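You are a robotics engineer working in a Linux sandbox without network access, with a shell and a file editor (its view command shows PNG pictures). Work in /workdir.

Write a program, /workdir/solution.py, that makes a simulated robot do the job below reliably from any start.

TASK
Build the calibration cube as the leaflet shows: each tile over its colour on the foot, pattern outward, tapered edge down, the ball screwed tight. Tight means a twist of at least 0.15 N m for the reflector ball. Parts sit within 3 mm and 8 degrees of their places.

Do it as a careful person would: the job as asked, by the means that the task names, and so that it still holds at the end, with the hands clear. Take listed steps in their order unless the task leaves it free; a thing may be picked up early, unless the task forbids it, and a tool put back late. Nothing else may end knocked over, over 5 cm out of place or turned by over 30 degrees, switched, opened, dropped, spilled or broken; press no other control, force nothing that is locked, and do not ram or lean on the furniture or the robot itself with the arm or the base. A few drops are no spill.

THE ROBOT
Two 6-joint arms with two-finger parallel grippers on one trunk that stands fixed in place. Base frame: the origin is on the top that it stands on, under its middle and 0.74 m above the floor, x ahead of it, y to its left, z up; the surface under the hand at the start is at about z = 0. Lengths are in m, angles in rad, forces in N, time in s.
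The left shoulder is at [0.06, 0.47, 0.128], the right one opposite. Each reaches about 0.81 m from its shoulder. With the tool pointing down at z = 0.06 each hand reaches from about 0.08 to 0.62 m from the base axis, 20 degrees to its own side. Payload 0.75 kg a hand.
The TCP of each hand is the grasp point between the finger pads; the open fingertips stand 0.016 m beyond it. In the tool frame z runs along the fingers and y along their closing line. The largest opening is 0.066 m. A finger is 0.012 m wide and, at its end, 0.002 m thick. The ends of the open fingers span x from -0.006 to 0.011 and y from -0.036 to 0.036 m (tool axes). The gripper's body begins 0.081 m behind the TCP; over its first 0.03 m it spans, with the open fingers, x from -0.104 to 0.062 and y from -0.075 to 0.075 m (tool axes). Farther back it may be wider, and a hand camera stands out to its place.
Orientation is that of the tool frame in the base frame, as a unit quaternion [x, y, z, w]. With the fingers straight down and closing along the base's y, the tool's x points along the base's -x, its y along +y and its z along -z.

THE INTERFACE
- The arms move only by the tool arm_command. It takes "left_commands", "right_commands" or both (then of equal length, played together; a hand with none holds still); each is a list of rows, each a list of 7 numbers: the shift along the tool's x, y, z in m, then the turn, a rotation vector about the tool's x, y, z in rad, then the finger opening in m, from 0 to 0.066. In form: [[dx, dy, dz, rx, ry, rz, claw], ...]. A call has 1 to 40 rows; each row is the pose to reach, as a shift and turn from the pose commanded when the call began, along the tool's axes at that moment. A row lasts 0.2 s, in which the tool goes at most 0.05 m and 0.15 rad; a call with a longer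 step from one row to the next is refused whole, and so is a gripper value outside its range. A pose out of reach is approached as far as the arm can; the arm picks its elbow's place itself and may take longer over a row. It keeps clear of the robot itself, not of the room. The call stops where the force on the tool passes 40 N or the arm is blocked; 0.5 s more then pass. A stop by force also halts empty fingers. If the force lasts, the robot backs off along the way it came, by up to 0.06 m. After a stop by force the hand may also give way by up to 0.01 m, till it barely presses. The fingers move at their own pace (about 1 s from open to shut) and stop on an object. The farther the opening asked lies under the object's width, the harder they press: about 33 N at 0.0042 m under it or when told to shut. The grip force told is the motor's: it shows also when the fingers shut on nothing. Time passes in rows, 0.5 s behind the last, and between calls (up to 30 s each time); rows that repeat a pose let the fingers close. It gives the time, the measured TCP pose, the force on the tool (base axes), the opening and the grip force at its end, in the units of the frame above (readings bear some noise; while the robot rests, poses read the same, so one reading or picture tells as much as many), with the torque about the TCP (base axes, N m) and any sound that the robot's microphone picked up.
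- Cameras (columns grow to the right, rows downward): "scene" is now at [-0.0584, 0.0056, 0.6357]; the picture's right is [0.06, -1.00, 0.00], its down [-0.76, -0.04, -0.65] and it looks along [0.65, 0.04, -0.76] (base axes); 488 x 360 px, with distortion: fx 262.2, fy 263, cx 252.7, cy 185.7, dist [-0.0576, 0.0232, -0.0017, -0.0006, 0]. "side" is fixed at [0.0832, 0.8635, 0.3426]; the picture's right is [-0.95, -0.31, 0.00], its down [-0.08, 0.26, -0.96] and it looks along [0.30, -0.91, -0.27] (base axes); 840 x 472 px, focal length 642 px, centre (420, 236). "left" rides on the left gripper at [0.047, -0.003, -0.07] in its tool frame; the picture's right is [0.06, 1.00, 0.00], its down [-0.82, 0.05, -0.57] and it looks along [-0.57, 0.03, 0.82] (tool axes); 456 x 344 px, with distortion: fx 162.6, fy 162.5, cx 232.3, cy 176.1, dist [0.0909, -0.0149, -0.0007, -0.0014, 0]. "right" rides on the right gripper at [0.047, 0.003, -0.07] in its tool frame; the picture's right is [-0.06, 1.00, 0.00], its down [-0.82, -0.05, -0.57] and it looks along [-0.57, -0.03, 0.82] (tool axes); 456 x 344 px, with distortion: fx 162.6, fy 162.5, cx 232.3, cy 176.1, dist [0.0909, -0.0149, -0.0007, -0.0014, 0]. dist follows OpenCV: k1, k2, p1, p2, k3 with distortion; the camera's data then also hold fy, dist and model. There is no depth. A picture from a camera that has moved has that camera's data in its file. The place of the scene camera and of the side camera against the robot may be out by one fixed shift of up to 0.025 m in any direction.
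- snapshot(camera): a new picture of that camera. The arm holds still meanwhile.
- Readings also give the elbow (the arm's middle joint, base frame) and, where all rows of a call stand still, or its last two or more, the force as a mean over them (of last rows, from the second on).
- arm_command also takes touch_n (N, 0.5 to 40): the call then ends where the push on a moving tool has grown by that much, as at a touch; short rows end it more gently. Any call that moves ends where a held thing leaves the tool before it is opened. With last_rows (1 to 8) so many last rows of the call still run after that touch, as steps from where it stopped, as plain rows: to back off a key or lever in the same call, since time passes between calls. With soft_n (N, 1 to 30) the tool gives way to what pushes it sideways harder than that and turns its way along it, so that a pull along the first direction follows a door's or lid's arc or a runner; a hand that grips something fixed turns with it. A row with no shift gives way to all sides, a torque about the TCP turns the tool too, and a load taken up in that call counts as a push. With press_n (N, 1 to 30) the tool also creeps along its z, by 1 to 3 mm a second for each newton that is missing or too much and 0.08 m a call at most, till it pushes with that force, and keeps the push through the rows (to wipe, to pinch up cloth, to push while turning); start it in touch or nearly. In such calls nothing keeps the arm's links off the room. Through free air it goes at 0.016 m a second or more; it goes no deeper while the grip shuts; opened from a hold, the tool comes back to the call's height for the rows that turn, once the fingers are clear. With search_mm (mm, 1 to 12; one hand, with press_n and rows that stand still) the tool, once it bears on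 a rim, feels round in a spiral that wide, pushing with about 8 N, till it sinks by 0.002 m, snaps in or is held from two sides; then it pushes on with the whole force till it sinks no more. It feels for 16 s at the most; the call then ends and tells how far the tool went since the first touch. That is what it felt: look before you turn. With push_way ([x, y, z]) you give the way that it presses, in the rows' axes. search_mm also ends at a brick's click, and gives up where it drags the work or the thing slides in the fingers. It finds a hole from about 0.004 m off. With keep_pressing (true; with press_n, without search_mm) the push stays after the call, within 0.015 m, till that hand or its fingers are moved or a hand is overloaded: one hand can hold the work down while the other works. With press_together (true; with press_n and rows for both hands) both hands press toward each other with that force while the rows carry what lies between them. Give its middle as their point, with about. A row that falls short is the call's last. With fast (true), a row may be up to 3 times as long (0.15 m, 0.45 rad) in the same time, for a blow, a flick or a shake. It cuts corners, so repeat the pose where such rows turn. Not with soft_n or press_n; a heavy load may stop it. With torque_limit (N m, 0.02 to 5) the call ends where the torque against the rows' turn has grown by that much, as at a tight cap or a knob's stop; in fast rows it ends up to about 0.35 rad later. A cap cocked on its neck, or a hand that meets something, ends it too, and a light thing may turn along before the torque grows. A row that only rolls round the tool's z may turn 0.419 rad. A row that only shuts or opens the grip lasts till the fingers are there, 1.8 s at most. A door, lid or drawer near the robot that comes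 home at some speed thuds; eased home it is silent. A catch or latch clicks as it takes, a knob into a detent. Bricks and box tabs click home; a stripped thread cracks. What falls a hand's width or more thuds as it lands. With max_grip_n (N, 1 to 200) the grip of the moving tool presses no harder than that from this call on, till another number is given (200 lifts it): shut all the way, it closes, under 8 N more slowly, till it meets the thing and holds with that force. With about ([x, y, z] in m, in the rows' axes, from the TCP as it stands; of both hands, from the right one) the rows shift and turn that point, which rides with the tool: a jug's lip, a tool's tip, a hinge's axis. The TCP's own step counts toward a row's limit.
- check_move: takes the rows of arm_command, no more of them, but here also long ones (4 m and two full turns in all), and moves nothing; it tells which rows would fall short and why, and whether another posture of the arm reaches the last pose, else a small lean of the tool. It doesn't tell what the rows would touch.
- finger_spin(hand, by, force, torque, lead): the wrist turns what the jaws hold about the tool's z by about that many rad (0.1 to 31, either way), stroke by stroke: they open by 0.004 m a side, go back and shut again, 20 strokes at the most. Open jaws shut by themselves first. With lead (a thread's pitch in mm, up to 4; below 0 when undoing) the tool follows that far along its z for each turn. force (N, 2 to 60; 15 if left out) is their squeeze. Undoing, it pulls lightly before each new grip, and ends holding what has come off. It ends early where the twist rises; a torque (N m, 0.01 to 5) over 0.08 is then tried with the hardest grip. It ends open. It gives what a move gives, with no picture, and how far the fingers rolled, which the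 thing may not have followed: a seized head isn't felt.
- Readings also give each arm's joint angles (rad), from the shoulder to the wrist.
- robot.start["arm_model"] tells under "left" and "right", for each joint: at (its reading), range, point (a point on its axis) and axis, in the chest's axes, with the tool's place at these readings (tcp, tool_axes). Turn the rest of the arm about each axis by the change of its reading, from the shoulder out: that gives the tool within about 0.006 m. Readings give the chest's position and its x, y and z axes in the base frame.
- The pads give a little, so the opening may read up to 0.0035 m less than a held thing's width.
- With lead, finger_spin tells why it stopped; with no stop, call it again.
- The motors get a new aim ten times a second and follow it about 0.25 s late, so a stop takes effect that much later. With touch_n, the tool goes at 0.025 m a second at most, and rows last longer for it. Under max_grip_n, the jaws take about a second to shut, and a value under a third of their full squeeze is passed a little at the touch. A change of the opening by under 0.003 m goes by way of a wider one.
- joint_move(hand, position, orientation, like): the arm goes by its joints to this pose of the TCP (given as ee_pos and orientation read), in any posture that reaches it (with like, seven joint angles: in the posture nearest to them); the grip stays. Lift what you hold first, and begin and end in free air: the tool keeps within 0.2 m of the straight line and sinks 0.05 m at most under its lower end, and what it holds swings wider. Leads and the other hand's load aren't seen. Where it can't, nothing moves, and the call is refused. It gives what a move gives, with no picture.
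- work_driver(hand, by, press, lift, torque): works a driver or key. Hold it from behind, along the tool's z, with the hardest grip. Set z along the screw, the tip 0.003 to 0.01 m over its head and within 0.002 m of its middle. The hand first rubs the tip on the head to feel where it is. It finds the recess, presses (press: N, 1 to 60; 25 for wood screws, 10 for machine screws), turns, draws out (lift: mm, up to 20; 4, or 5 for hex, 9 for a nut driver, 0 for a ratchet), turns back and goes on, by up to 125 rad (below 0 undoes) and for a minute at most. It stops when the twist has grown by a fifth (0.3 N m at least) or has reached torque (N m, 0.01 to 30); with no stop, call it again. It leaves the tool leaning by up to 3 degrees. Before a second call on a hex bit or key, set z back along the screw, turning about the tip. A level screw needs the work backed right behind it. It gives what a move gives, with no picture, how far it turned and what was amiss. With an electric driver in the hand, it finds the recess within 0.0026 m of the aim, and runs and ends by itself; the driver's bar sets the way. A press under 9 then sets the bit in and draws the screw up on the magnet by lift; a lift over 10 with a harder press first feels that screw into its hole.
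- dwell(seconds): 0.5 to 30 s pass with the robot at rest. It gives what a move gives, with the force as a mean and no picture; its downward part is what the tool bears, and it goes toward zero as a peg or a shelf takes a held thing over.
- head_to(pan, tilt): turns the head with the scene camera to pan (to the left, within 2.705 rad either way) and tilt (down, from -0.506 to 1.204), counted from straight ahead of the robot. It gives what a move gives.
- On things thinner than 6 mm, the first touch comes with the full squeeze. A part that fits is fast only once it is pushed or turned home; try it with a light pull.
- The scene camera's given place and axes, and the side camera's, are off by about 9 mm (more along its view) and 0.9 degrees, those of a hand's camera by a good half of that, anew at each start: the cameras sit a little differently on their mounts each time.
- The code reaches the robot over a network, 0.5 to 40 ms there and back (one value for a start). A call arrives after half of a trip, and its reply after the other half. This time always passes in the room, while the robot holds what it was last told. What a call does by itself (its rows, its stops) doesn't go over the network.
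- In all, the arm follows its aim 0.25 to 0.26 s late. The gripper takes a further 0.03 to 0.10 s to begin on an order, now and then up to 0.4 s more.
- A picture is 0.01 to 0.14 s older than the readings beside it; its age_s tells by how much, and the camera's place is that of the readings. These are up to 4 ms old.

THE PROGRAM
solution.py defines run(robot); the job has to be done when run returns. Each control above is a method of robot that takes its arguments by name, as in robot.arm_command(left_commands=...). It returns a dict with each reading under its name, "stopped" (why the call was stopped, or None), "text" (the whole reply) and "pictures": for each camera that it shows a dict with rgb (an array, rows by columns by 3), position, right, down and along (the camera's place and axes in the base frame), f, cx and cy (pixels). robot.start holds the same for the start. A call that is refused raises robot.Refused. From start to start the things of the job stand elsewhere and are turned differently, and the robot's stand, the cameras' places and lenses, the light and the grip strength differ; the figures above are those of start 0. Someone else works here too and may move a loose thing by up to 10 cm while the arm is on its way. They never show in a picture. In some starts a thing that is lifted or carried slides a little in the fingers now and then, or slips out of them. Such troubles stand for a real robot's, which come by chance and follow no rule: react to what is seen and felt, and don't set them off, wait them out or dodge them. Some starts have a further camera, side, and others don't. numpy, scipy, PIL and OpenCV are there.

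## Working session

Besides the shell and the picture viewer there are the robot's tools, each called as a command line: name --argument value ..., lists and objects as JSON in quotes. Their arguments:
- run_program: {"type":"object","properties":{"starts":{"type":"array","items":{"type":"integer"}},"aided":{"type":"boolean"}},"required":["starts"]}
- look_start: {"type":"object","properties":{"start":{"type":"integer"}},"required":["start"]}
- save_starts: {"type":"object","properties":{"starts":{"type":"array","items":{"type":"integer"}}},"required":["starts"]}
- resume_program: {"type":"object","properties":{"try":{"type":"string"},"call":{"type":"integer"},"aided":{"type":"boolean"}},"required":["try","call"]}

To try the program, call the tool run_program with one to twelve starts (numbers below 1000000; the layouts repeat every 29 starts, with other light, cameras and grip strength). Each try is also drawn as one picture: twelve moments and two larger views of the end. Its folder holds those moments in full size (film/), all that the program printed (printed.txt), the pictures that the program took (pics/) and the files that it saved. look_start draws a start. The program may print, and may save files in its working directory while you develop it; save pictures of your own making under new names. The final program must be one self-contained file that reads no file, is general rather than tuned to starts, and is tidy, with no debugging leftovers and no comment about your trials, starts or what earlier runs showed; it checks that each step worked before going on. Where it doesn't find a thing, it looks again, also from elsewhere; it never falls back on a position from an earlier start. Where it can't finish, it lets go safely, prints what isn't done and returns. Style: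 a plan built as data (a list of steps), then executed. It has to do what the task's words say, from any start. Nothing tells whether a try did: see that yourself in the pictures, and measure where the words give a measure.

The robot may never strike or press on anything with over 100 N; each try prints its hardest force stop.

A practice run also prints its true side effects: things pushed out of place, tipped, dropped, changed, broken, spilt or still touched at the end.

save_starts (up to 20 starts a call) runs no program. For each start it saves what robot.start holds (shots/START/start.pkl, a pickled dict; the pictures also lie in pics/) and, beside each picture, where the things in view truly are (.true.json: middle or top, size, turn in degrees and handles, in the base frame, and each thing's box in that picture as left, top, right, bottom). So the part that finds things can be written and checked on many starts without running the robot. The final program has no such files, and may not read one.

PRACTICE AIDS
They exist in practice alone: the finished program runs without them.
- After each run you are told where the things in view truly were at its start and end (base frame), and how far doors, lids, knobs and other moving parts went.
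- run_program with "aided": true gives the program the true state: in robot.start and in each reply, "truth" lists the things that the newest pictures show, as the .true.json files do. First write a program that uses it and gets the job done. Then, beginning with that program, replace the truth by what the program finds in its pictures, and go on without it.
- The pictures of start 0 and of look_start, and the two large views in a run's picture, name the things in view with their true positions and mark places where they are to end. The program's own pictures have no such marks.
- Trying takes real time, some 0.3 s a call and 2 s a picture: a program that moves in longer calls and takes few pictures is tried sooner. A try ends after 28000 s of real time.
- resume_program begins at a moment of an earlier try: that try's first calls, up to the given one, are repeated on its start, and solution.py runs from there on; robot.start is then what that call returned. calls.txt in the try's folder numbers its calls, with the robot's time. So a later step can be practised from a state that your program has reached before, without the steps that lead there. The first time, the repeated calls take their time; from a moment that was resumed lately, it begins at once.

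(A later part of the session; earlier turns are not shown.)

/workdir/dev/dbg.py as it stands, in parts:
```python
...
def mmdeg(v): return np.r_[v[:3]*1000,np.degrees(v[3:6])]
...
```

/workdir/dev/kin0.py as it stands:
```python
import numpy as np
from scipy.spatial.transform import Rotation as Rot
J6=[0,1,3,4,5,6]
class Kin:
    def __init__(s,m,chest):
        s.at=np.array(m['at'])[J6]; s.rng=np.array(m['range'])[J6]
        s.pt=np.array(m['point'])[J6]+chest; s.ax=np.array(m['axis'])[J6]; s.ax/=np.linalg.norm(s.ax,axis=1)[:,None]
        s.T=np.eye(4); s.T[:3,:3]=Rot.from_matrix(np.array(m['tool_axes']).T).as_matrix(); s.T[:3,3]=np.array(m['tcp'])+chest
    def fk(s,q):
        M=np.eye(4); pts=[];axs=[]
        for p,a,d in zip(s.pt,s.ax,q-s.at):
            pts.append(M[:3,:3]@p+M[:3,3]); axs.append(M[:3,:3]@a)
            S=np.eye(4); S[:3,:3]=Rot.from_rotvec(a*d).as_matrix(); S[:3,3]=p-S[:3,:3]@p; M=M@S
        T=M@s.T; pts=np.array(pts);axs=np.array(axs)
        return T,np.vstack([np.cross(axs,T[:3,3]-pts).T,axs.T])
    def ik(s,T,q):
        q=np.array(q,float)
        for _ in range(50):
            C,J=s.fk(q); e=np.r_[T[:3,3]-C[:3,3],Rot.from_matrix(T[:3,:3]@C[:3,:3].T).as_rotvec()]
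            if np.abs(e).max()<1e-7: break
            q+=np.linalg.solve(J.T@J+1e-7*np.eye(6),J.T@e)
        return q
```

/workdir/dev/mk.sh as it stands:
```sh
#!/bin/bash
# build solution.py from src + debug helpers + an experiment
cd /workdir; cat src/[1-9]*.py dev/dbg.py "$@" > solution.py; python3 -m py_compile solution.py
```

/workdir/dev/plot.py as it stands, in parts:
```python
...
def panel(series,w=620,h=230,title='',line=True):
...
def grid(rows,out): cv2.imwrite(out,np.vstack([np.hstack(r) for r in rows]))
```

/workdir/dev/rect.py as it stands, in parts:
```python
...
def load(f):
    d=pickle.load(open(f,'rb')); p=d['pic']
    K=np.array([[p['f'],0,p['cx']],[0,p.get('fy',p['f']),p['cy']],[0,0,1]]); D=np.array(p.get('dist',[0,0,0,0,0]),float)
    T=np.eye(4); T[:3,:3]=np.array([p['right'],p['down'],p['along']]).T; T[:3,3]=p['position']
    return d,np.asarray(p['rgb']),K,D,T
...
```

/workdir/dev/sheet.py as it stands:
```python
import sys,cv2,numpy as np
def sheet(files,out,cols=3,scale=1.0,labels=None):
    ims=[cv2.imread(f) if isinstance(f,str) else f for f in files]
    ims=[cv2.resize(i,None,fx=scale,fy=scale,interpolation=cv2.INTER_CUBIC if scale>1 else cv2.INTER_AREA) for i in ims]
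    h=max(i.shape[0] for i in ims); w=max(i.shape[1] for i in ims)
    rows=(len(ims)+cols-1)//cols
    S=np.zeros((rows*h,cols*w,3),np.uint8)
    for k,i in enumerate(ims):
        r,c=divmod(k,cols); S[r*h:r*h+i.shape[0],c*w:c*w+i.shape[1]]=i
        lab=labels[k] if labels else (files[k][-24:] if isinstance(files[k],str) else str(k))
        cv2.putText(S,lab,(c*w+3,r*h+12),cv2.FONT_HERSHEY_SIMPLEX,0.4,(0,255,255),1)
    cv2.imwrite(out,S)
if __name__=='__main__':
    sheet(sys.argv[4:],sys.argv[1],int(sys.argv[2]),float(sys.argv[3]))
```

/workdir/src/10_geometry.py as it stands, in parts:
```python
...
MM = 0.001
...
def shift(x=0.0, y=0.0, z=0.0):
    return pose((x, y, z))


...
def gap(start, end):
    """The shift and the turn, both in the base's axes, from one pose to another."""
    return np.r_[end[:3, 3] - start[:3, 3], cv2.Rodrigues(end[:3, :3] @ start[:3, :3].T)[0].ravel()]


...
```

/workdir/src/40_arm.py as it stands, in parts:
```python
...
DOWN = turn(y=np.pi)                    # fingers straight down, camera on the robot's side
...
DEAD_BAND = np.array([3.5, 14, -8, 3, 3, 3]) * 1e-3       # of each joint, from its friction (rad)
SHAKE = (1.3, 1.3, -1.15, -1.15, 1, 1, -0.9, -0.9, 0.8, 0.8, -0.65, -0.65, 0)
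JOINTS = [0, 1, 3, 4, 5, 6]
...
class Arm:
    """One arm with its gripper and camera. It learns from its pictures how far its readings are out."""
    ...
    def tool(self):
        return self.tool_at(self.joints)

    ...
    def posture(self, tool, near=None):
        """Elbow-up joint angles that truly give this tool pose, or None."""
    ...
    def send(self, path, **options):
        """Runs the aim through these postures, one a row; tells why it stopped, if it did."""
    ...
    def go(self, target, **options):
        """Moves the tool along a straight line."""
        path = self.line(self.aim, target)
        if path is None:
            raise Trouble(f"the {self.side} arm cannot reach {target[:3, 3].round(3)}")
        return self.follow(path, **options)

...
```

View /workdir/view/a.png

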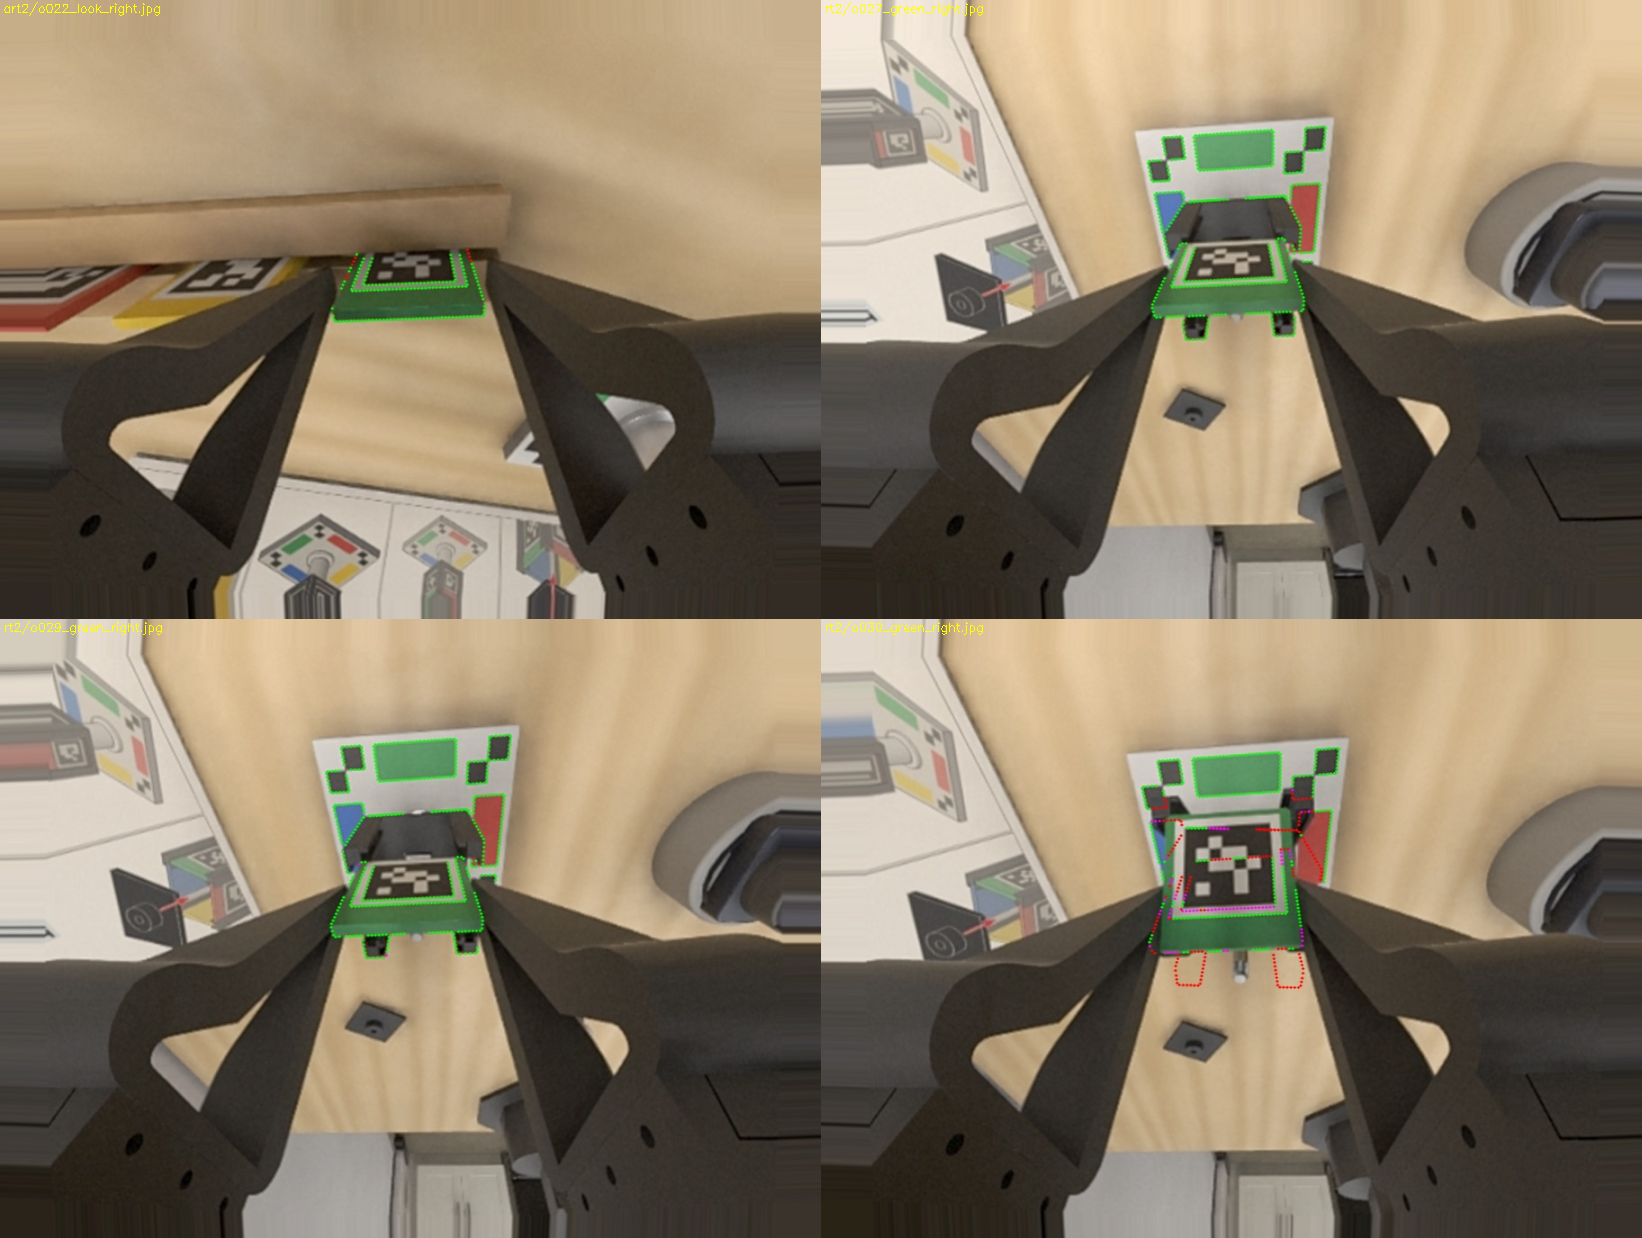

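```bash
cd /workdir; cat dev/fric.py dev/fric2.py dev/e_kin.py dev/base.py; ls runs/007_start0 runs/008_start1 | head -30; grep -v "^left_\|^right_\|^chest\|^head\|^clock" runs/008_start1/printed.txt | head -30 | cut -c1-200
```

```text
import sys,pickle; sys.path.insert(0,'dev')
from kin0 import *
np.set_printoptions(precision=4,suppress=True,linewidth=170)
am,log=pickle.load(open('runs/005_start4/log.pkl','rb'))
k=Kin(am['right'],np.array([0,0,0.128]))
def P(r):
    T=np.eye(4);T[:3,:3]=Rot.from_quat(r['right_orientation']).as_matrix();T[:3,3]=r['right_ee_pos'];return T
Tc=P(log[0][1]); Q=[];C=[];TAU=[];E=[]
for d,r in log:
    D=np.eye(4);D[:3,3]=d[:3];D[:3,:3]=Rot.from_rotvec(d[3:]).as_matrix();Tc=Tc@D
    q0=np.array(r['right_joint angles'])[J6]; q=k.ik(P(r),q0); Q.append(q); C.append(k.ik(Tc,q0)); E.append(q-q0)
    TAU.append(k.fk(q)[1].T@np.r_[r['right_wrist_force'],r['right_torque']])
Q=np.array(Q);C=np.array(C);TAU=np.array(TAU); print(np.mean(E,0),np.std(E,0),Q[0])
from plot import *
grid([[panel([1e3*(Q[:,j]-Q[0,j]),1e3*(C[:,j]-Q[0,j])],title=f'q{j} mrad'),panel([1e3*(C[:,j]-Q[:,j])],title='lag'),panel([(1e3*(C[:,j]-Q[:,j]),TAU[:,j])],line=False,title='tau')] for j in range(6)],'view/a.png')
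from vis import *
from kin0 import *
from plot import *
am,log=pickle.load(open('runs/005_start4/log.pkl','rb'))
k=Kin(am['right'],np.array([0,0,0.128]))
Tc=ee(log[0][1],'right'); Q=[];C=[];E=[]
for d,r in log:
    Tc=Tc@step(np.array(d,float)); q0=np.array(r['right_joint angles'])[J6]; Q.append(q0); C.append(k.ik(Tc,q0)); E.append(mmdeg(as_step(inv(k.fk(q0)[0])@ee(r,'right'))))
Q=np.array(Q);C=np.array(C);E=np.array(E); print(E.mean(0),E.std(0))
grid([[panel([1e3*(Q[:,j]-Q[0,j]),1e3*(C[:,j]-Q[0,j])],w=900,title=f'q{j} mrad'),panel([1e3*(C[:,j]-Q[:,j])],w=900,title='lag')] for j in range(6)],'view/a.png')
M=[]
for f in sorted(glob.glob('runs/005_start4/s*right*.pkl'))[::6]:
    d=pickle.load(open(f,'rb')); p=Picture(d['pic']); M.append(mmdeg(as_step(inv(ee(d['last'],'right'))@p.stated)))
print(np.array(M))
print([round(b[1]['clock']-a[1]['clock'],2) for a,b in zip(log,log[1:])][:20])

def run(robot):
    L,R=Arm(robot,'left'),Arm(robot,'right'); TR={t['name']:t for t in robot.start['truth']}
    L.go(shift(0.2,0.35,0.25)@DOWN); R.go(shift(0.2,-0.3,0.25)@DOWN)
    F=true_pose(TR['target foot'])@turn(z=np.pi/2)
    for A,park,s in ((R,shift(0.2,-0.3,0.25),1),(L,shift(0.2,0.35,0.25),-1)):
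        calib(A)
        for lean,yaw,z in [(0,0,.24),(0,0,.18),(0,45,.18),(0,90,.18),(0,135,.18),(0,180,.18),(0,90,.18),(0,0,.18),(0,-45,.18),(0,-90,.18),(0,-90,.24),(0,90,.24),(25,90,.24),(25,90,.18),(25,90,.14),(25,90,.11),(25,90,.24)]:
            T=F@shift(z=z)@turn(z=s*yaw*DEG)@turn(y=-lean*DEG)@DOWN
            if A.posture(T) is None: continue
            A.go(T,settle=True); keep(robot,A.side,'kin',tool=A.tool,width=A.width,mount=A.mount,joints=A.joints,F=F,model=robot.start['arm_model'])
        A.go(park@DOWN)
import time, pickle
import numpy as np, cv2
from scipy.spatial.transform import Rotation as Rot
np.set_printoptions(precision=4, suppress=True, linewidth=170)
DOWN = np.diag([-1., 1., -1.])
def rz(a): return Rot.from_rotvec([0,0,a]).as_matrix()
def ry(a): return Rot.from_rotvec([0,a,0]).as_matrix()
def rx(a): return Rot.from_rotvec([a,0,0]).as_matrix()
def pose(p,R):
    T=np.eye(4);T[:3,:3]=R;T[:3,3]=p;return T
class X:
    def __init__(s,robot):
        s.r=robot; s.last=robot.start; s.w={'left':robot.start['left_width'],'right':robot.start['right_width']}; s.n=0; s.log=[]
        s.w={k:min(v,0.066) for k,v in s.w.items()}
    def T(s,h): return pose(s.last[h+'_ee_pos'],Rot.from_quat(s.last[h+'_orientation']).as_matrix())
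    def rows(s,h,T,w,step=0.03,astep=0.13):
        D=np.linalg.inv(s.T(h))@T; v=Rot.from_matrix(D[:3,:3]).as_rotvec(); d=D[:3,3]
        n=int(max(1,np.ceil(np.linalg.norm(d)/step),np.ceil(np.linalg.norm(v)/astep)))
        return [[*map(float,d*k/n),*map(float,v*k/n),w] for k in range(1,n+1)]
    def cmd(s,h,rows,**k):
        t=time.time(); r=getattr(s.r,'arm_command')(**{h+'_commands':rows},**k); s.last=r; s.dt=time.time()-t
        if r['stopped']: print('  stopped:',r['stopped'])
        return r
    def go(s,h,p,R=None,w=None,step=0.03,**k):
        if w is not None: s.w[h]=w
        R=s.T(h)[:3,:3] if R is None else R
        r=s.cmd(h,s.rows(h,pose(p,R),s.w[h],step),**k)
        e=np.linalg.inv(pose(p,R))@s.T(h)
        print(f"go {h} {np.array(p)} err mm {(s.T(h)[:3,3]-p)*1000} deg {np.degrees(Rot.from_matrix(e[:3,:3]).as_rotvec())} F {r[h+'_wrist_force']} w {r[h+'_width']} t {r['clock']} real {s.dt:.1f}")
        return r
    def grip(s,h,w,n=1,**k):
        s.w[h]=w; r=s.cmd(h,[[0,0,0,0,0,0,w]]*n,**k); print('grip',r[h+'_width'],r[h+'_gripper_force']); return r
    def snap(s,c,name=None):
        t=time.time(); r=s.r.snapshot(camera=c); p=r['pictures'][c]
        name=f"s{s.n:03d}_{name or ''}_{c}"; s.n+=1
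        cv2.imwrite(name+'.png',np.asarray(p['rgb'])[...,::-1])
        d={k:v for k,v in r.items() if k!='pictures'}; d['pic']=dict(p); d['last']={k:v for k,v in s.last.items() if k!='pictures'}
        pickle.dump(d,open(name+'.pkl','wb'))
        return r
runs/007_start0:
calls.txt
film
film.png
pics
printed.txt
s000_calib_left.pkl
s000_calib_left.png
s001_calib_right.pkl
s001_calib_right.png
s002_rame_left.pkl
s002_rame_left.png
s003_rame_left.pkl
s003_rame_left.png
s004_rame_left.pkl
s004_rame_left.png
s005_pre_left.pkl
s005_pre_left.png
s006_pre_side.pkl
s006_pre_side.png
s007_shut_left.pkl
s007_shut_left.png
s008_rame_0_-15_side.pkl
s008_rame_0_-15_side.png
s009_rame_0_-50_side.pkl
s009_rame_0_-50_side.png
s010_rame_90_-15_side.pkl
s010_rame_90_-15_side.png
s011_rame_45_-15_side.pkl
s011_rame_45_-15_side.png
mount right [ 1.4   0.62  5.84 -0.17  0.15 -0.21] [131] [133]
locate green [-9.78  6.67  0.35  1.27  4.22  1.71] [53] [66] 0.43 err [0.61 0.37 1.1  0.53 0.29 0.38]
locate green [-1.76 -2.08  0.33 -0.42  1.82  0.21] [64] [81] 0.43 err [0.43 0.37 0.7  0.51 0.25 0.36]
locate green [ 1.76 -0.37 -0.04 -0.14 -1.56 -0.06] [70] [90] 0.32 err [0.25 0.28 0.53 0.39 0.19 0.23]
at [ 0.32  1.14 -0.9   0.02 -0.18  0.08]
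width 0.0422 32.8
width 0.0422
at [-0.46 -0.14 -1.02 -0.01 -0.07 -0.14]
locate red [-3.43  8.81 -0.31  1.98  3.25  1.9 ] [48] [65] 0.36 err [0.57 0.45 1.06 0.61 0.33 0.4 ]
locate red [-1.69 -2.05 -0.08 -0.27  1.19  0.07] [52] [81] 0.36 err [0.56 0.29 0.71 0.42 0.52 0.35]
locate red [ 2.43 -0.73  0.31  0.19  0.2   0.41] [34] [83] 0.43 err [0.23 0.94 1.89 0.88 0.36 0.2 ]
at [ 0.8   0.89 -1.06 -0.15  0.21 -0.34]
width 0.0027 33.3
width 0.0027
at [ 0.49  1.89 -0.36 -0.35 -0.08 -0.03]
```

```bash
cd /workdir; cat > dev/e_fric.py <<'EOF'

def run(robot):
    L,R=Arm(robot,'left'),Arm(robot,'right'); rng=np.random.default_rng(1); log=[]
    L.go(shift(0.32,0.5,0.24)@DOWN); R.go(shift(0.27,-0.05,0.19)@DOWN)
    A=R; q0=A.aim.copy(); D=np.abs(DEAD_BAND)
    def to(q,rows,hold=0):
        A.send(list(np.linspace(A.aim,q,rows+1)[1:])+[q]*hold); log.append((rows,hold,A.aim.copy(),A.joints.copy(),np.array(A.reply['right_joint angles'])))
    s=np.array([1,1,-1,1,1,1])
    # staircase up and down, in steps of a quarter dead band
    for k in list(range(4,13))+list(range(11,-13,-1))[::1]+list(range(-10,13,2)):
        to(q0+s*D*k/4,1)
    for k in range(4): to(A.aim,1)
    for k in range(14):
        sg=rng.choice([-1,1],6); to(A.joints+sg*(D+rng.uniform(0.5e-3,4e-3,6)),3)
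    for k in range(10):
        sg=rng.choice([-1,1],6); to(A.joints+sg*(D+rng.uniform(0.5e-3,4e-3,6)),8)
    _pk.dump((q0,log),open('log.pkl','wb'))
EOF
dev/mk.sh dev/e_fric.py; cat dev/plot.py
```

```text
import cv2,numpy as np
COL=[(200,60,0),(0,120,255),(0,160,0),(0,0,200),(160,0,160),(0,0,0)]
def panel(series,w=620,h=230,title='',line=True):
    series=[(np.arange(len(s)),np.array(s)) if not isinstance(s,tuple) else s for s in series]
    X=np.concatenate([s[0] for s in series]);Y=np.concatenate([s[1] for s in series])
    x0,x1,y0,y1=X.min(),X.max()+1e-9,Y.min(),Y.max()+1e-9
    im=np.full((h,w,3),255,np.uint8); fx=lambda x:int(55+(x-x0)/(x1-x0)*(w-65)); fy=lambda y:int(h-20-(y-y0)/(y1-y0)*(h-35))
    for y in np.linspace(y0,y1,5): cv2.line(im,(55,fy(y)),(w,fy(y)),(225,)*3); cv2.putText(im,f'{y:.3g}',(0,fy(y)+4),0,.38,(0,0,0))
    for x in np.linspace(x0,x1,6): cv2.line(im,(fx(x),0),(fx(x),h-20),(225,)*3); cv2.putText(im,f'{x:.3g}',(fx(x)-15,h-5),0,.38,(0,0,0))
    for (x,y),c in zip(series,COL):
        p=np.array([(fx(a),fy(b)) for a,b in zip(x,y)])
        if line: cv2.polylines(im,[p],False,c,1,cv2.LINE_AA)
        for q in p: cv2.circle(im,tuple(map(int,q)),2,c,-1)
    cv2.putText(im,title,(60,12),0,.45,(0,0,0)); return im
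def grid(rows,out): cv2.imwrite(out,np.vstack([np.hstack(r) for r in rows]))
```

run_program --starts '[3]' --aided true

```text
start 3: the program ran to its end; ended at 80 s after 75 calls; force stops 0; side effects: none; picture: runs/011_start3/film.png
truly, at the start (base frame, m): cube frame middle [0.243, 0.256, 0.028], turned -70.0 degrees; red marker tile middle [0.233, -0.397, 0.031], turned -116.0 degrees; green marker tile middle [0.291, -0.278, 0.031], turned -116.0 degrees; blue marker tile middle [0.204, -0.456, 0.031], turned -116.0 degrees; yellow marker tile middle [0.262, -0.337, 0.031], turned -116.0 degrees; cube lid middle [0.363, 0.046, 0.009], turned 1.0 degrees; reflector ball middle [0.313, 0.197, 0.019], turned -164.0 degrees; target foot middle [0.288, -0.072, 0.069], turned -90.0 degrees; calibration cube leaflet middle [0.548, -0.083, 0.133], turned -89.0 degrees; tile holder middle [0.248, -0.367, 0.009], turned -116.0 degrees
truly, at the end (base frame, m): cube frame middle [0.243, 0.256, 0.028], turned -70.0 degrees; red marker tile middle [0.233, -0.397, 0.031], turned -116.0 degrees; green marker tile middle [0.291, -0.278, 0.031], turned -116.0 degrees; blue marker tile middle [0.204, -0.456, 0.031], turned -116.0 degrees; yellow marker tile middle [0.262, -0.337, 0.031], turned -116.0 degrees; cube lid middle [0.363, 0.046, 0.009], turned 1.0 degrees; reflector ball middle [0.313, 0.197, 0.019], turned -164.0 degrees; target foot middle [0.288, -0.072, 0.069], turned -90.0 degrees; calibration cube leaflet middle [0.548, -0.083, 0.133], turned -89.0 degrees; tile holder middle [0.248, -0.367, 0.009], turned -116.0 degrees
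```

```bash
cd /workdir; cat > dev/fric3.py <<'EOF'
from vis import *
from plot import *
q0,log=pickle.load(open(sys.argv[1]+'/log.pkl','rb'))
U=np.array([l[2] for l in log])-q0;Q=np.array([l[3] for l in log])-q0; Rr=np.array([l[4][JOINTS] for l in log])-q0
grid([[panel([1e3*Q[:,j],1e3*U[:,j],1e3*Rr[:,j]],w=800,title=f'q{j} mrad'),panel([1e3*(U[:,j]-Q[:,j])],w=800,title='lag')] for j in range(6)],'view/a.png')
EOF
python3 dev/fric3.py runs/011_start3
```

```text
(no output)
```

View /workdir/view/a.png

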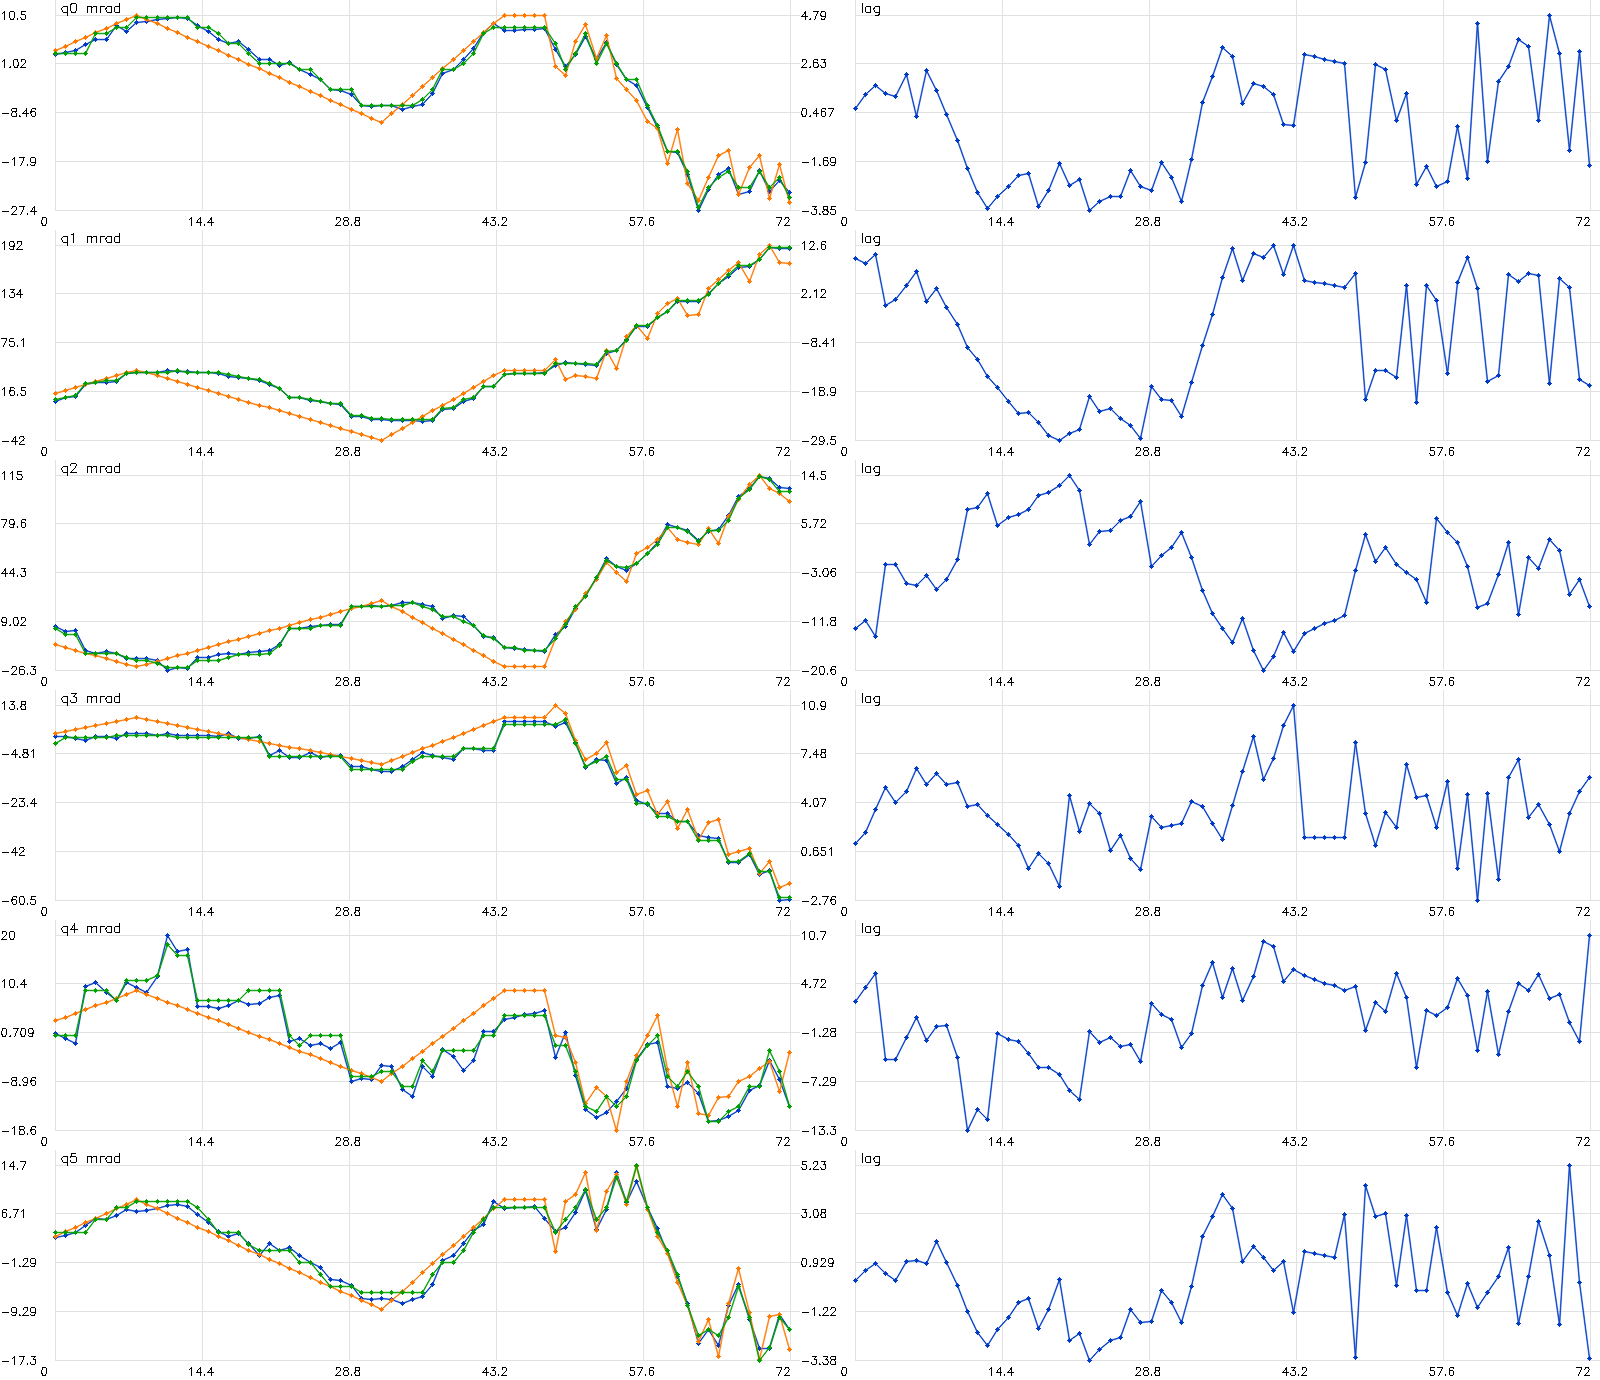

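```bash
cd /workdir; cat > dev/e_fric2.py <<'EOF'

def run(robot):
    L,R=Arm(robot,'left'),Arm(robot,'right'); rng=np.random.default_rng(1)
    L.go(shift(0.32,0.5,0.24)@DOWN); A=R; TIP=shift(0.004,0,0.044); D=np.abs(DEAD_BAND)
    T0=shift(0.27,-0.05,0.19)@DOWN; R.go(T0)
    def ramp(*legs):
        path=[]; a=A.aim
        for q,n in legs: path+=list(np.linspace(a,q,n+1)[1:]); a=q
        A.send(path)
    def trial(name,move):
        E=[]
        for k in range(8):
            T=shift(*rng.uniform(-1.5,1.5,2)*MM)@T0; q=A.posture(T,A.aim); up=lambda h:A.posture(shift(z=h*MM)@T,q)
            move(q,up); E.append(mmdeg(gap(T@TIP,A.tool@TIP)))
        E=np.array(E[1:]); print(f'{name:28s} mean',E.mean(0),'std',E.std(0,ddof=1))
    q=A.posture(T0); dq=A.posture(shift(z=.01)@T0)-q; print(dq*1e3); s=np.where(np.abs(dq)>1e-3,np.sign(dq),1); side=s*np.array([1,0,0,1,1,1])
    trial('vertical 15 in 3',lambda q,up:ramp((up(25),3),(up(25),1),(q,5)))
    trial('vertical 15 in 12',lambda q,up:ramp((up(25),3),(up(25),1),(q,12)))
    trial('side fast',lambda q,up:ramp((up(25)+side*.02,3),(up(25)+side*.02,1),(up(12),1),(q,2)))
    trial('side mid',lambda q,up:ramp((up(25)+side*.02,3),(up(25)+side*.02,1),(up(12),3),(q,4)))
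    trial('side slow',lambda q,up:ramp((up(25)+side*.02,3),(up(25)+side*.02,1),(up(12),8),(q,8)))
    trial('shake',lambda q,up:A.send([up(10)]*2+[q+k*DEAD_BAND for k in SHAKE]))
    def sh(q,up,amp,period):
        hs=np.linspace(14,0,16); return A.send([up(20)]*3+[up(h)+amp*D*s*np.array([1,0,0,1,1,1])*(1-i/24)*(1 if i//period%2 else -1) for i,h in enumerate(hs)]+[q])
    trial('shaken descent 1.3/1',lambda q,up:sh(q,up,1.3,1))
    trial('shaken descent 2/1',lambda q,up:sh(q,up,2,1))
    trial('shaken descent 1.3/2',lambda q,up:sh(q,up,1.3,2))
EOF
dev/mk.sh dev/e_fric2.py
```

```text
(no output)
```

run_program --starts '[3,4,6]' --aided true

```text
start 3: the program ran to its end; ended at 267 s after 74 calls; force stops 0; side effects: none; picture: runs/012_start3/film.png
truly, at the start (base frame, m): cube frame middle [0.243, 0.256, 0.028], turned -70.0 degrees; red marker tile middle [0.233, -0.397, 0.031], turned -116.0 degrees; green marker tile middle [0.291, -0.278, 0.031], turned -116.0 degrees; blue marker tile middle [0.204, -0.456, 0.031], turned -116.0 degrees; yellow marker tile middle [0.262, -0.337, 0.031], turned -116.0 degrees; cube lid middle [0.363, 0.046, 0.009], turned 1.0 degrees; reflector ball middle [0.313, 0.197, 0.019], turned -164.0 degrees; target foot middle [0.288, -0.072, 0.069], turned -90.0 degrees; calibration cube leaflet middle [0.548, -0.083, 0.133], turned -89.0 degrees; tile holder middle [0.248, -0.367, 0.009], turned -116.0 degrees
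truly, at the end (base frame, m): cube frame middle [0.243, 0.256, 0.028], turned -70.0 degrees; red marker tile middle [0.233, -0.397, 0.031], turned -116.0 degrees; green marker tile middle [0.291, -0.278, 0.031], turned -116.0 degrees; blue marker tile middle [0.204, -0.456, 0.031], turned -116.0 degrees; yellow marker tile middle [0.262, -0.337, 0.031], turned -116.0 degrees; cube lid middle [0.363, 0.046, 0.009], turned 1.0 degrees; reflector ball middle [0.313, 0.197, 0.019], turned -164.0 degrees; target foot middle [0.288, -0.072, 0.069], turned -90.0 degrees; calibration cube leaflet middle [0.548, -0.083, 0.133], turned -89.0 degrees; tile holder middle [0.248, -0.367, 0.009], turned -116.0 degrees
[  0.     1.65 -35.95   0.    34.3    0.03]
vertical 15 in 3             mean [ 0.27  0.85 -0.66 -0.43  0.2   0.03] std [0.49 0.63 1.1  0.09 0.09 0.06]
vertical 15 in 12            mean [ 0.1   0.71 -1.51 -0.54  0.23 -0.  ] std [0.48 0.46 1.89 0.2  0.09 0.  ]
side fast                    mean [-0.44  0.89 -1.48 -0.49  0.29 -0.2 ] std [0.39 0.46 1.44 0.18 0.16 0.16]
side mid                     mean [-0.73  0.95 -2.25 -0.47  0.33  0.05] std [0.4  0.26 2.41 0.2  0.12 0.16]
side slow                    mean [-0.78  1.41 -0.87 -0.33  0.15  0.13] std [0.39 0.39 2.28 0.24 0.16 0.04]
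shake                        mean [ 0.04  0.22 -3.99 -0.61  0.16  0.02] std [0.38 0.33 0.87 0.09 0.06 0.04]
shaken descent 1.3/1         mean [ 0.06  0.7  -1.94 -0.38  0.07  0.11] std [0.46 0.31 1.42 0.14 0.09 0.  ]
shaken descent 2/1           mean [ 0.22  0.3  -1.56 -0.49  0.08  0.07] std [0.23 0.22 1.59 0.14 0.09 0.06]
shaken descent 1.3/2         mean [ 0.31  0.62 -1.84 -0.44  0.07  0.07] std [0.36 0.49 1.26 0.17 0.13 0.06]

start 4: the program ran to its end; ended at 269 s after 74 calls; force stops 0; side effects: none; picture: runs/012_start4/film.png
truly, at the start (base frame, m): cube frame middle [0.302, 0.106, 0.028], turned -167.0 degrees; red marker tile middle [0.295, -0.336, 0.031], turned -95.0 degrees; green marker tile middle [0.307, -0.205, 0.031], turned -95.0 degrees; blue marker tile middle [0.289, -0.402, 0.031], turned -95.0 degrees; yellow marker tile middle [0.301, -0.271, 0.031], turned -95.0 degrees; cube lid middle [0.173, 0.195, 0.009], turned -41.0 degrees; reflector ball middle [0.365, 0.226, 0.019], turned 111.0 degrees; target foot middle [0.338, -0.072, 0.069], turned -90.0 degrees; calibration cube leaflet middle [0.593, 0.02, 0.133], turned -91.0 degrees; tile holder middle [0.298, -0.303, 0.009], turned -95.0 degrees
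truly, at the end (base frame, m): cube frame middle [0.302, 0.106, 0.028], turned -167.0 degrees; red marker tile middle [0.295, -0.336, 0.031], turned -95.0 degrees; green marker tile middle [0.307, -0.205, 0.031], turned -95.0 degrees; blue marker tile middle [0.289, -0.402, 0.031], turned -95.0 degrees; yellow marker tile middle [0.301, -0.271, 0.031], turned -95.0 degrees; cube lid middle [0.173, 0.195, 0.009], turned -41.0 degrees; reflector ball middle [0.365, 0.226, 0.019], turned 111.0 degrees; target foot middle [0.338, -0.072, 0.069], turned -90.0 degrees; tile holder middle [0.298, -0.303, 0.009], turned -95.0 degrees; calibration cube leaflet middle [0.593, 0.02, 0.133], turned -91.0 degrees
[  0.     1.67 -35.98   0.    34.31   0.03]
vertical 15 in 3             mean [ 0.89  0.95 -1.13 -0.38  0.02 -0.23] std [0.54 0.77 1.15 0.14 0.08 0.  ]
vertical 15 in 12            mean [ 1.01  1.15 -1.54 -0.41  0.08 -0.23] std [0.6  0.57 1.81 0.16 0.11 0.  ]
side fast                    mean [-0.43  1.98 -2.62 -0.51  0.25 -0.07] std [0.55 0.31 2.46 0.21 0.14 0.09]
side mid                     mean [-0.17  1.26 -2.16 -0.44  0.2   0.07] std [0.7  0.57 2.26 0.21 0.17 0.2 ]
side slow                    mean [-0.39  1.44 -0.81 -0.29  0.03  0.1 ] std [0.59 0.35 1.78 0.13 0.14 0.15]
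shake                        mean [ 0.82 -0.16 -3.48 -0.57  0.11 -0.15] std [0.57 0.56 0.84 0.15 0.07 0.13]
shaken descent 1.3/1         mean [ 0.76  0.63 -0.72 -0.25 -0.11 -0.18] std [0.36 0.28 1.68 0.2  0.09 0.06]
shaken descent 2/1           mean [ 0.84  0.64 -0.78 -0.33 -0.13 -0.2 ] std [0.22 0.37 0.87 0.15 0.08 0.21]
shaken descent 1.3/2         mean [ 0.64  1.12 -1.38 -0.29 -0.1  -0.13] std [0.32 0.25 2.42 0.24 0.1  0.14]

start 6: the program ran to its end; ended at 263 s after 74 calls; force stops 0; side effects: none; picture: runs/012_start6/film.png
truly, at the start (base frame, m): cube frame middle [0.324, 0.305, 0.028], turned -47.0 degrees; red marker tile middle [0.235, -0.228, 0.031], turned -62.0 degrees; green marker tile middle [0.173, -0.112, 0.031], turned -62.0 degrees; blue marker tile middle [0.266, -0.287, 0.031], turned -62.0 degrees; yellow marker tile middle [0.204, -0.17, 0.031], turned -62.0 degrees; cube lid middle [0.362, -0.098, 0.009], turned 160.0 degrees; reflector ball middle [0.223, 0.256, 0.019], turned 61.0 degrees; target foot middle [0.288, 0.078, 0.069], turned -90.0 degrees; tile holder middle [0.22, -0.199, 0.009], turned -62.0 degrees; calibration cube leaflet middle [0.552, 0.076, 0.133], turned -89.0 degrees
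truly, at the end (base frame, m): cube frame middle [0.324, 0.305, 0.028], turned -47.0 degrees; red marker tile middle [0.235, -0.228, 0.031], turned -62.0 degrees; green marker tile middle [0.173, -0.112, 0.031], turned -62.0 degrees; blue marker tile middle [0.266, -0.287, 0.031], turned -62.0 degrees; yellow marker tile middle [0.204, -0.17, 0.031], turned -62.0 degrees; cube lid middle [0.362, -0.098, 0.009], turned 160.0 degrees; reflector ball middle [0.223, 0.256, 0.019], turned 61.0 degrees; target foot middle [0.288, 0.078, 0.069], turned -90.0 degrees; tile holder middle [0.22, -0.199, 0.009], turned -62.0 degrees; calibration cube leaflet middle [0.552, 0.076, 0.133], turned -89.0 degrees
[  0.     1.68 -35.98   0.    34.3    0.02]
vertical 15 in 3             mean [ 0.41  0.42 -4.38 -0.44  0.41  0.03] std [0.54 0.58 1.81 0.18 0.06 0.06]
vertical 15 in 12            mean [-0.15  0.46 -1.62 -0.11  0.33  0.08] std [0.62 0.55 1.93 0.25 0.12 0.06]
side fast                    mean [-0.69  0.85  0.06  0.07  0.21 -0.11] std [0.4  0.56 2.28 0.25 0.15 0.13]
side mid                     mean [-1.56  0.95 -0.6  -0.03  0.2   0.1 ] std [0.49 0.43 1.48 0.26 0.14 0.08]
side slow                    mean [-1.53  1.03 -0.5   0.03  0.25  0.11] std [0.3  0.5  1.99 0.24 0.15 0.13]
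shake                        mean [-0.52 -0.02 -2.1  -0.2   0.15  0.02] std [0.57 0.58 0.54 0.09 0.06 0.1 ]
shaken descent 1.3/1         mean [-0.15  0.23  0.5   0.   -0.03  0.13] std [0.3  0.23 1.31 0.15 0.09 0.04]
shaken descent 2/1           mean [-0.14  0.45  0.18  0.05  0.05  0.08] std [0.45 0.21 1.45 0.15 0.11 0.09]
shaken descent 1.3/2         mean [-0.33  0.41  0.31  0.07  0.08  0.07] std [0.39 0.51 2.67 0.23 0.13 0.06]
```

```bash
cd /workdir; cat runs/012_start*/printed.txt
```

```text
[  0.     1.65 -35.95   0.    34.3    0.03]
vertical 15 in 3             mean [ 0.27  0.85 -0.66 -0.43  0.2   0.03] std [0.49 0.63 1.1  0.09 0.09 0.06]
vertical 15 in 12            mean [ 0.1   0.71 -1.51 -0.54  0.23 -0.  ] std [0.48 0.46 1.89 0.2  0.09 0.  ]
side fast                    mean [-0.44  0.89 -1.48 -0.49  0.29 -0.2 ] std [0.39 0.46 1.44 0.18 0.16 0.16]
side mid                     mean [-0.73  0.95 -2.25 -0.47  0.33  0.05] std [0.4  0.26 2.41 0.2  0.12 0.16]
side slow                    mean [-0.78  1.41 -0.87 -0.33  0.15  0.13] std [0.39 0.39 2.28 0.24 0.16 0.04]
shake                        mean [ 0.04  0.22 -3.99 -0.61  0.16  0.02] std [0.38 0.33 0.87 0.09 0.06 0.04]
shaken descent 1.3/1         mean [ 0.06  0.7  -1.94 -0.38  0.07  0.11] std [0.46 0.31 1.42 0.14 0.09 0.  ]
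shaken descent 2/1           mean [ 0.22  0.3  -1.56 -0.49  0.08  0.07] std [0.23 0.22 1.59 0.14 0.09 0.06]
shaken descent 1.3/2         mean [ 0.31  0.62 -1.84 -0.44  0.07  0.07] std [0.36 0.49 1.26 0.17 0.13 0.06]
[  0.     1.67 -35.98   0.    34.31   0.03]
vertical 15 in 3             mean [ 0.89  0.95 -1.13 -0.38  0.02 -0.23] std [0.54 0.77 1.15 0.14 0.08 0.  ]
vertical 15 in 12            mean [ 1.01  1.15 -1.54 -0.41  0.08 -0.23] std [0.6  0.57 1.81 0.16 0.11 0.  ]
side fast                    mean [-0.43  1.98 -2.62 -0.51  0.25 -0.07] std [0.55 0.31 2.46 0.21 0.14 0.09]
side mid                     mean [-0.17  1.26 -2.16 -0.44  0.2   0.07] std [0.7  0.57 2.26 0.21 0.17 0.2 ]
side slow                    mean [-0.39  1.44 -0.81 -0.29  0.03  0.1 ] std [0.59 0.35 1.78 0.13 0.14 0.15]
shake                        mean [ 0.82 -0.16 -3.48 -0.57  0.11 -0.15] std [0.57 0.56 0.84 0.15 0.07 0.13]
shaken descent 1.3/1         mean [ 0.76  0.63 -0.72 -0.25 -0.11 -0.18] std [0.36 0.28 1.68 0.2  0.09 0.06]
shaken descent 2/1           mean [ 0.84  0.64 -0.78 -0.33 -0.13 -0.2 ] std [0.22 0.37 0.87 0.15 0.08 0.21]
shaken descent 1.3/2         mean [ 0.64  1.12 -1.38 -0.29 -0.1  -0.13] std [0.32 0.25 2.42 0.24 0.1  0.14]
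[  0.     1.68 -35.98   0.    34.3    0.02]
vertical 15 in 3             mean [ 0.41  0.42 -4.38 -0.44  0.41  0.03] std [0.54 0.58 1.81 0.18 0.06 0.06]
vertical 15 in 12            mean [-0.15  0.46 -1.62 -0.11  0.33  0.08] std [0.62 0.55 1.93 0.25 0.12 0.06]
side fast                    mean [-0.69  0.85  0.06  0.07  0.21 -0.11] std [0.4  0.56 2.28 0.25 0.15 0.13]
side mid                     mean [-1.56  0.95 -0.6  -0.03  0.2   0.1 ] std [0.49 0.43 1.48 0.26 0.14 0.08]
side slow                    mean [-1.53  1.03 -0.5   0.03  0.25  0.11] std [0.3  0.5  1.99 0.24 0.15 0.13]
shake                        mean [-0.52 -0.02 -2.1  -0.2   0.15  0.02] std [0.57 0.58 0.54 0.09 0.06 0.1 ]
shaken descent 1.3/1         mean [-0.15  0.23  0.5   0.   -0.03  0.13] std [0.3  0.23 1.31 0.15 0.09 0.04]
shaken descent 2/1           mean [-0.14  0.45  0.18  0.05  0.05  0.08] std [0.45 0.21 1.45 0.15 0.11 0.09]
shaken descent 1.3/2         mean [-0.33  0.41  0.31  0.07  0.08  0.07] std [0.39 0.51 2.67 0.23 0.13 0.06]
```

```bash
cd /workdir; python3 - <<'EOF'
s=open('dev/e_fric2.py').read()
i=s.index("    trial('vertical 15 in 3'")
s=s[:i]+'''    def sh(q,up,a0,a1,b0,b1,n=12,tail=0,sg=(1,1,-1,1,1,1)):
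        hs=np.r_[np.linspace(10,0,n),np.zeros(tail)]; m=np.array([1,0,0,1,1,1]); N=len(hs)
        return A.send([up(14)]*3+[up(h)+D*sg*(m*a+(1-m)*b)*(-1)**i for i,(h,a,b) in enumerate(zip(hs,np.linspace(a0,a1,N),np.linspace(b0,b1,N)))]+[q])
    for par in [(2,.8,0,0),(3,.8,0,0),(2,.8,1,.6),(2,.8,1.5,.6),(2,.5,1.5,.5,10,8),(2.5,0.3,2,.3,8,12),(2,1.2,1.3,1,12,4),(2,.8,1.3,.8,12,4,(1,1,1,1,1,1)),(2,.8,1.3,.8,12,4,(1,1,-1,-1,-1,1))]:
        trial(str(par),lambda q,up:sh(q,up,*par))
'''
s=s.replace("range(8):","range(10):")
open('dev/e_fric2.py','w').write(s)
EOF
dev/mk.sh dev/e_fric2.py
```

```text
(no output)
```

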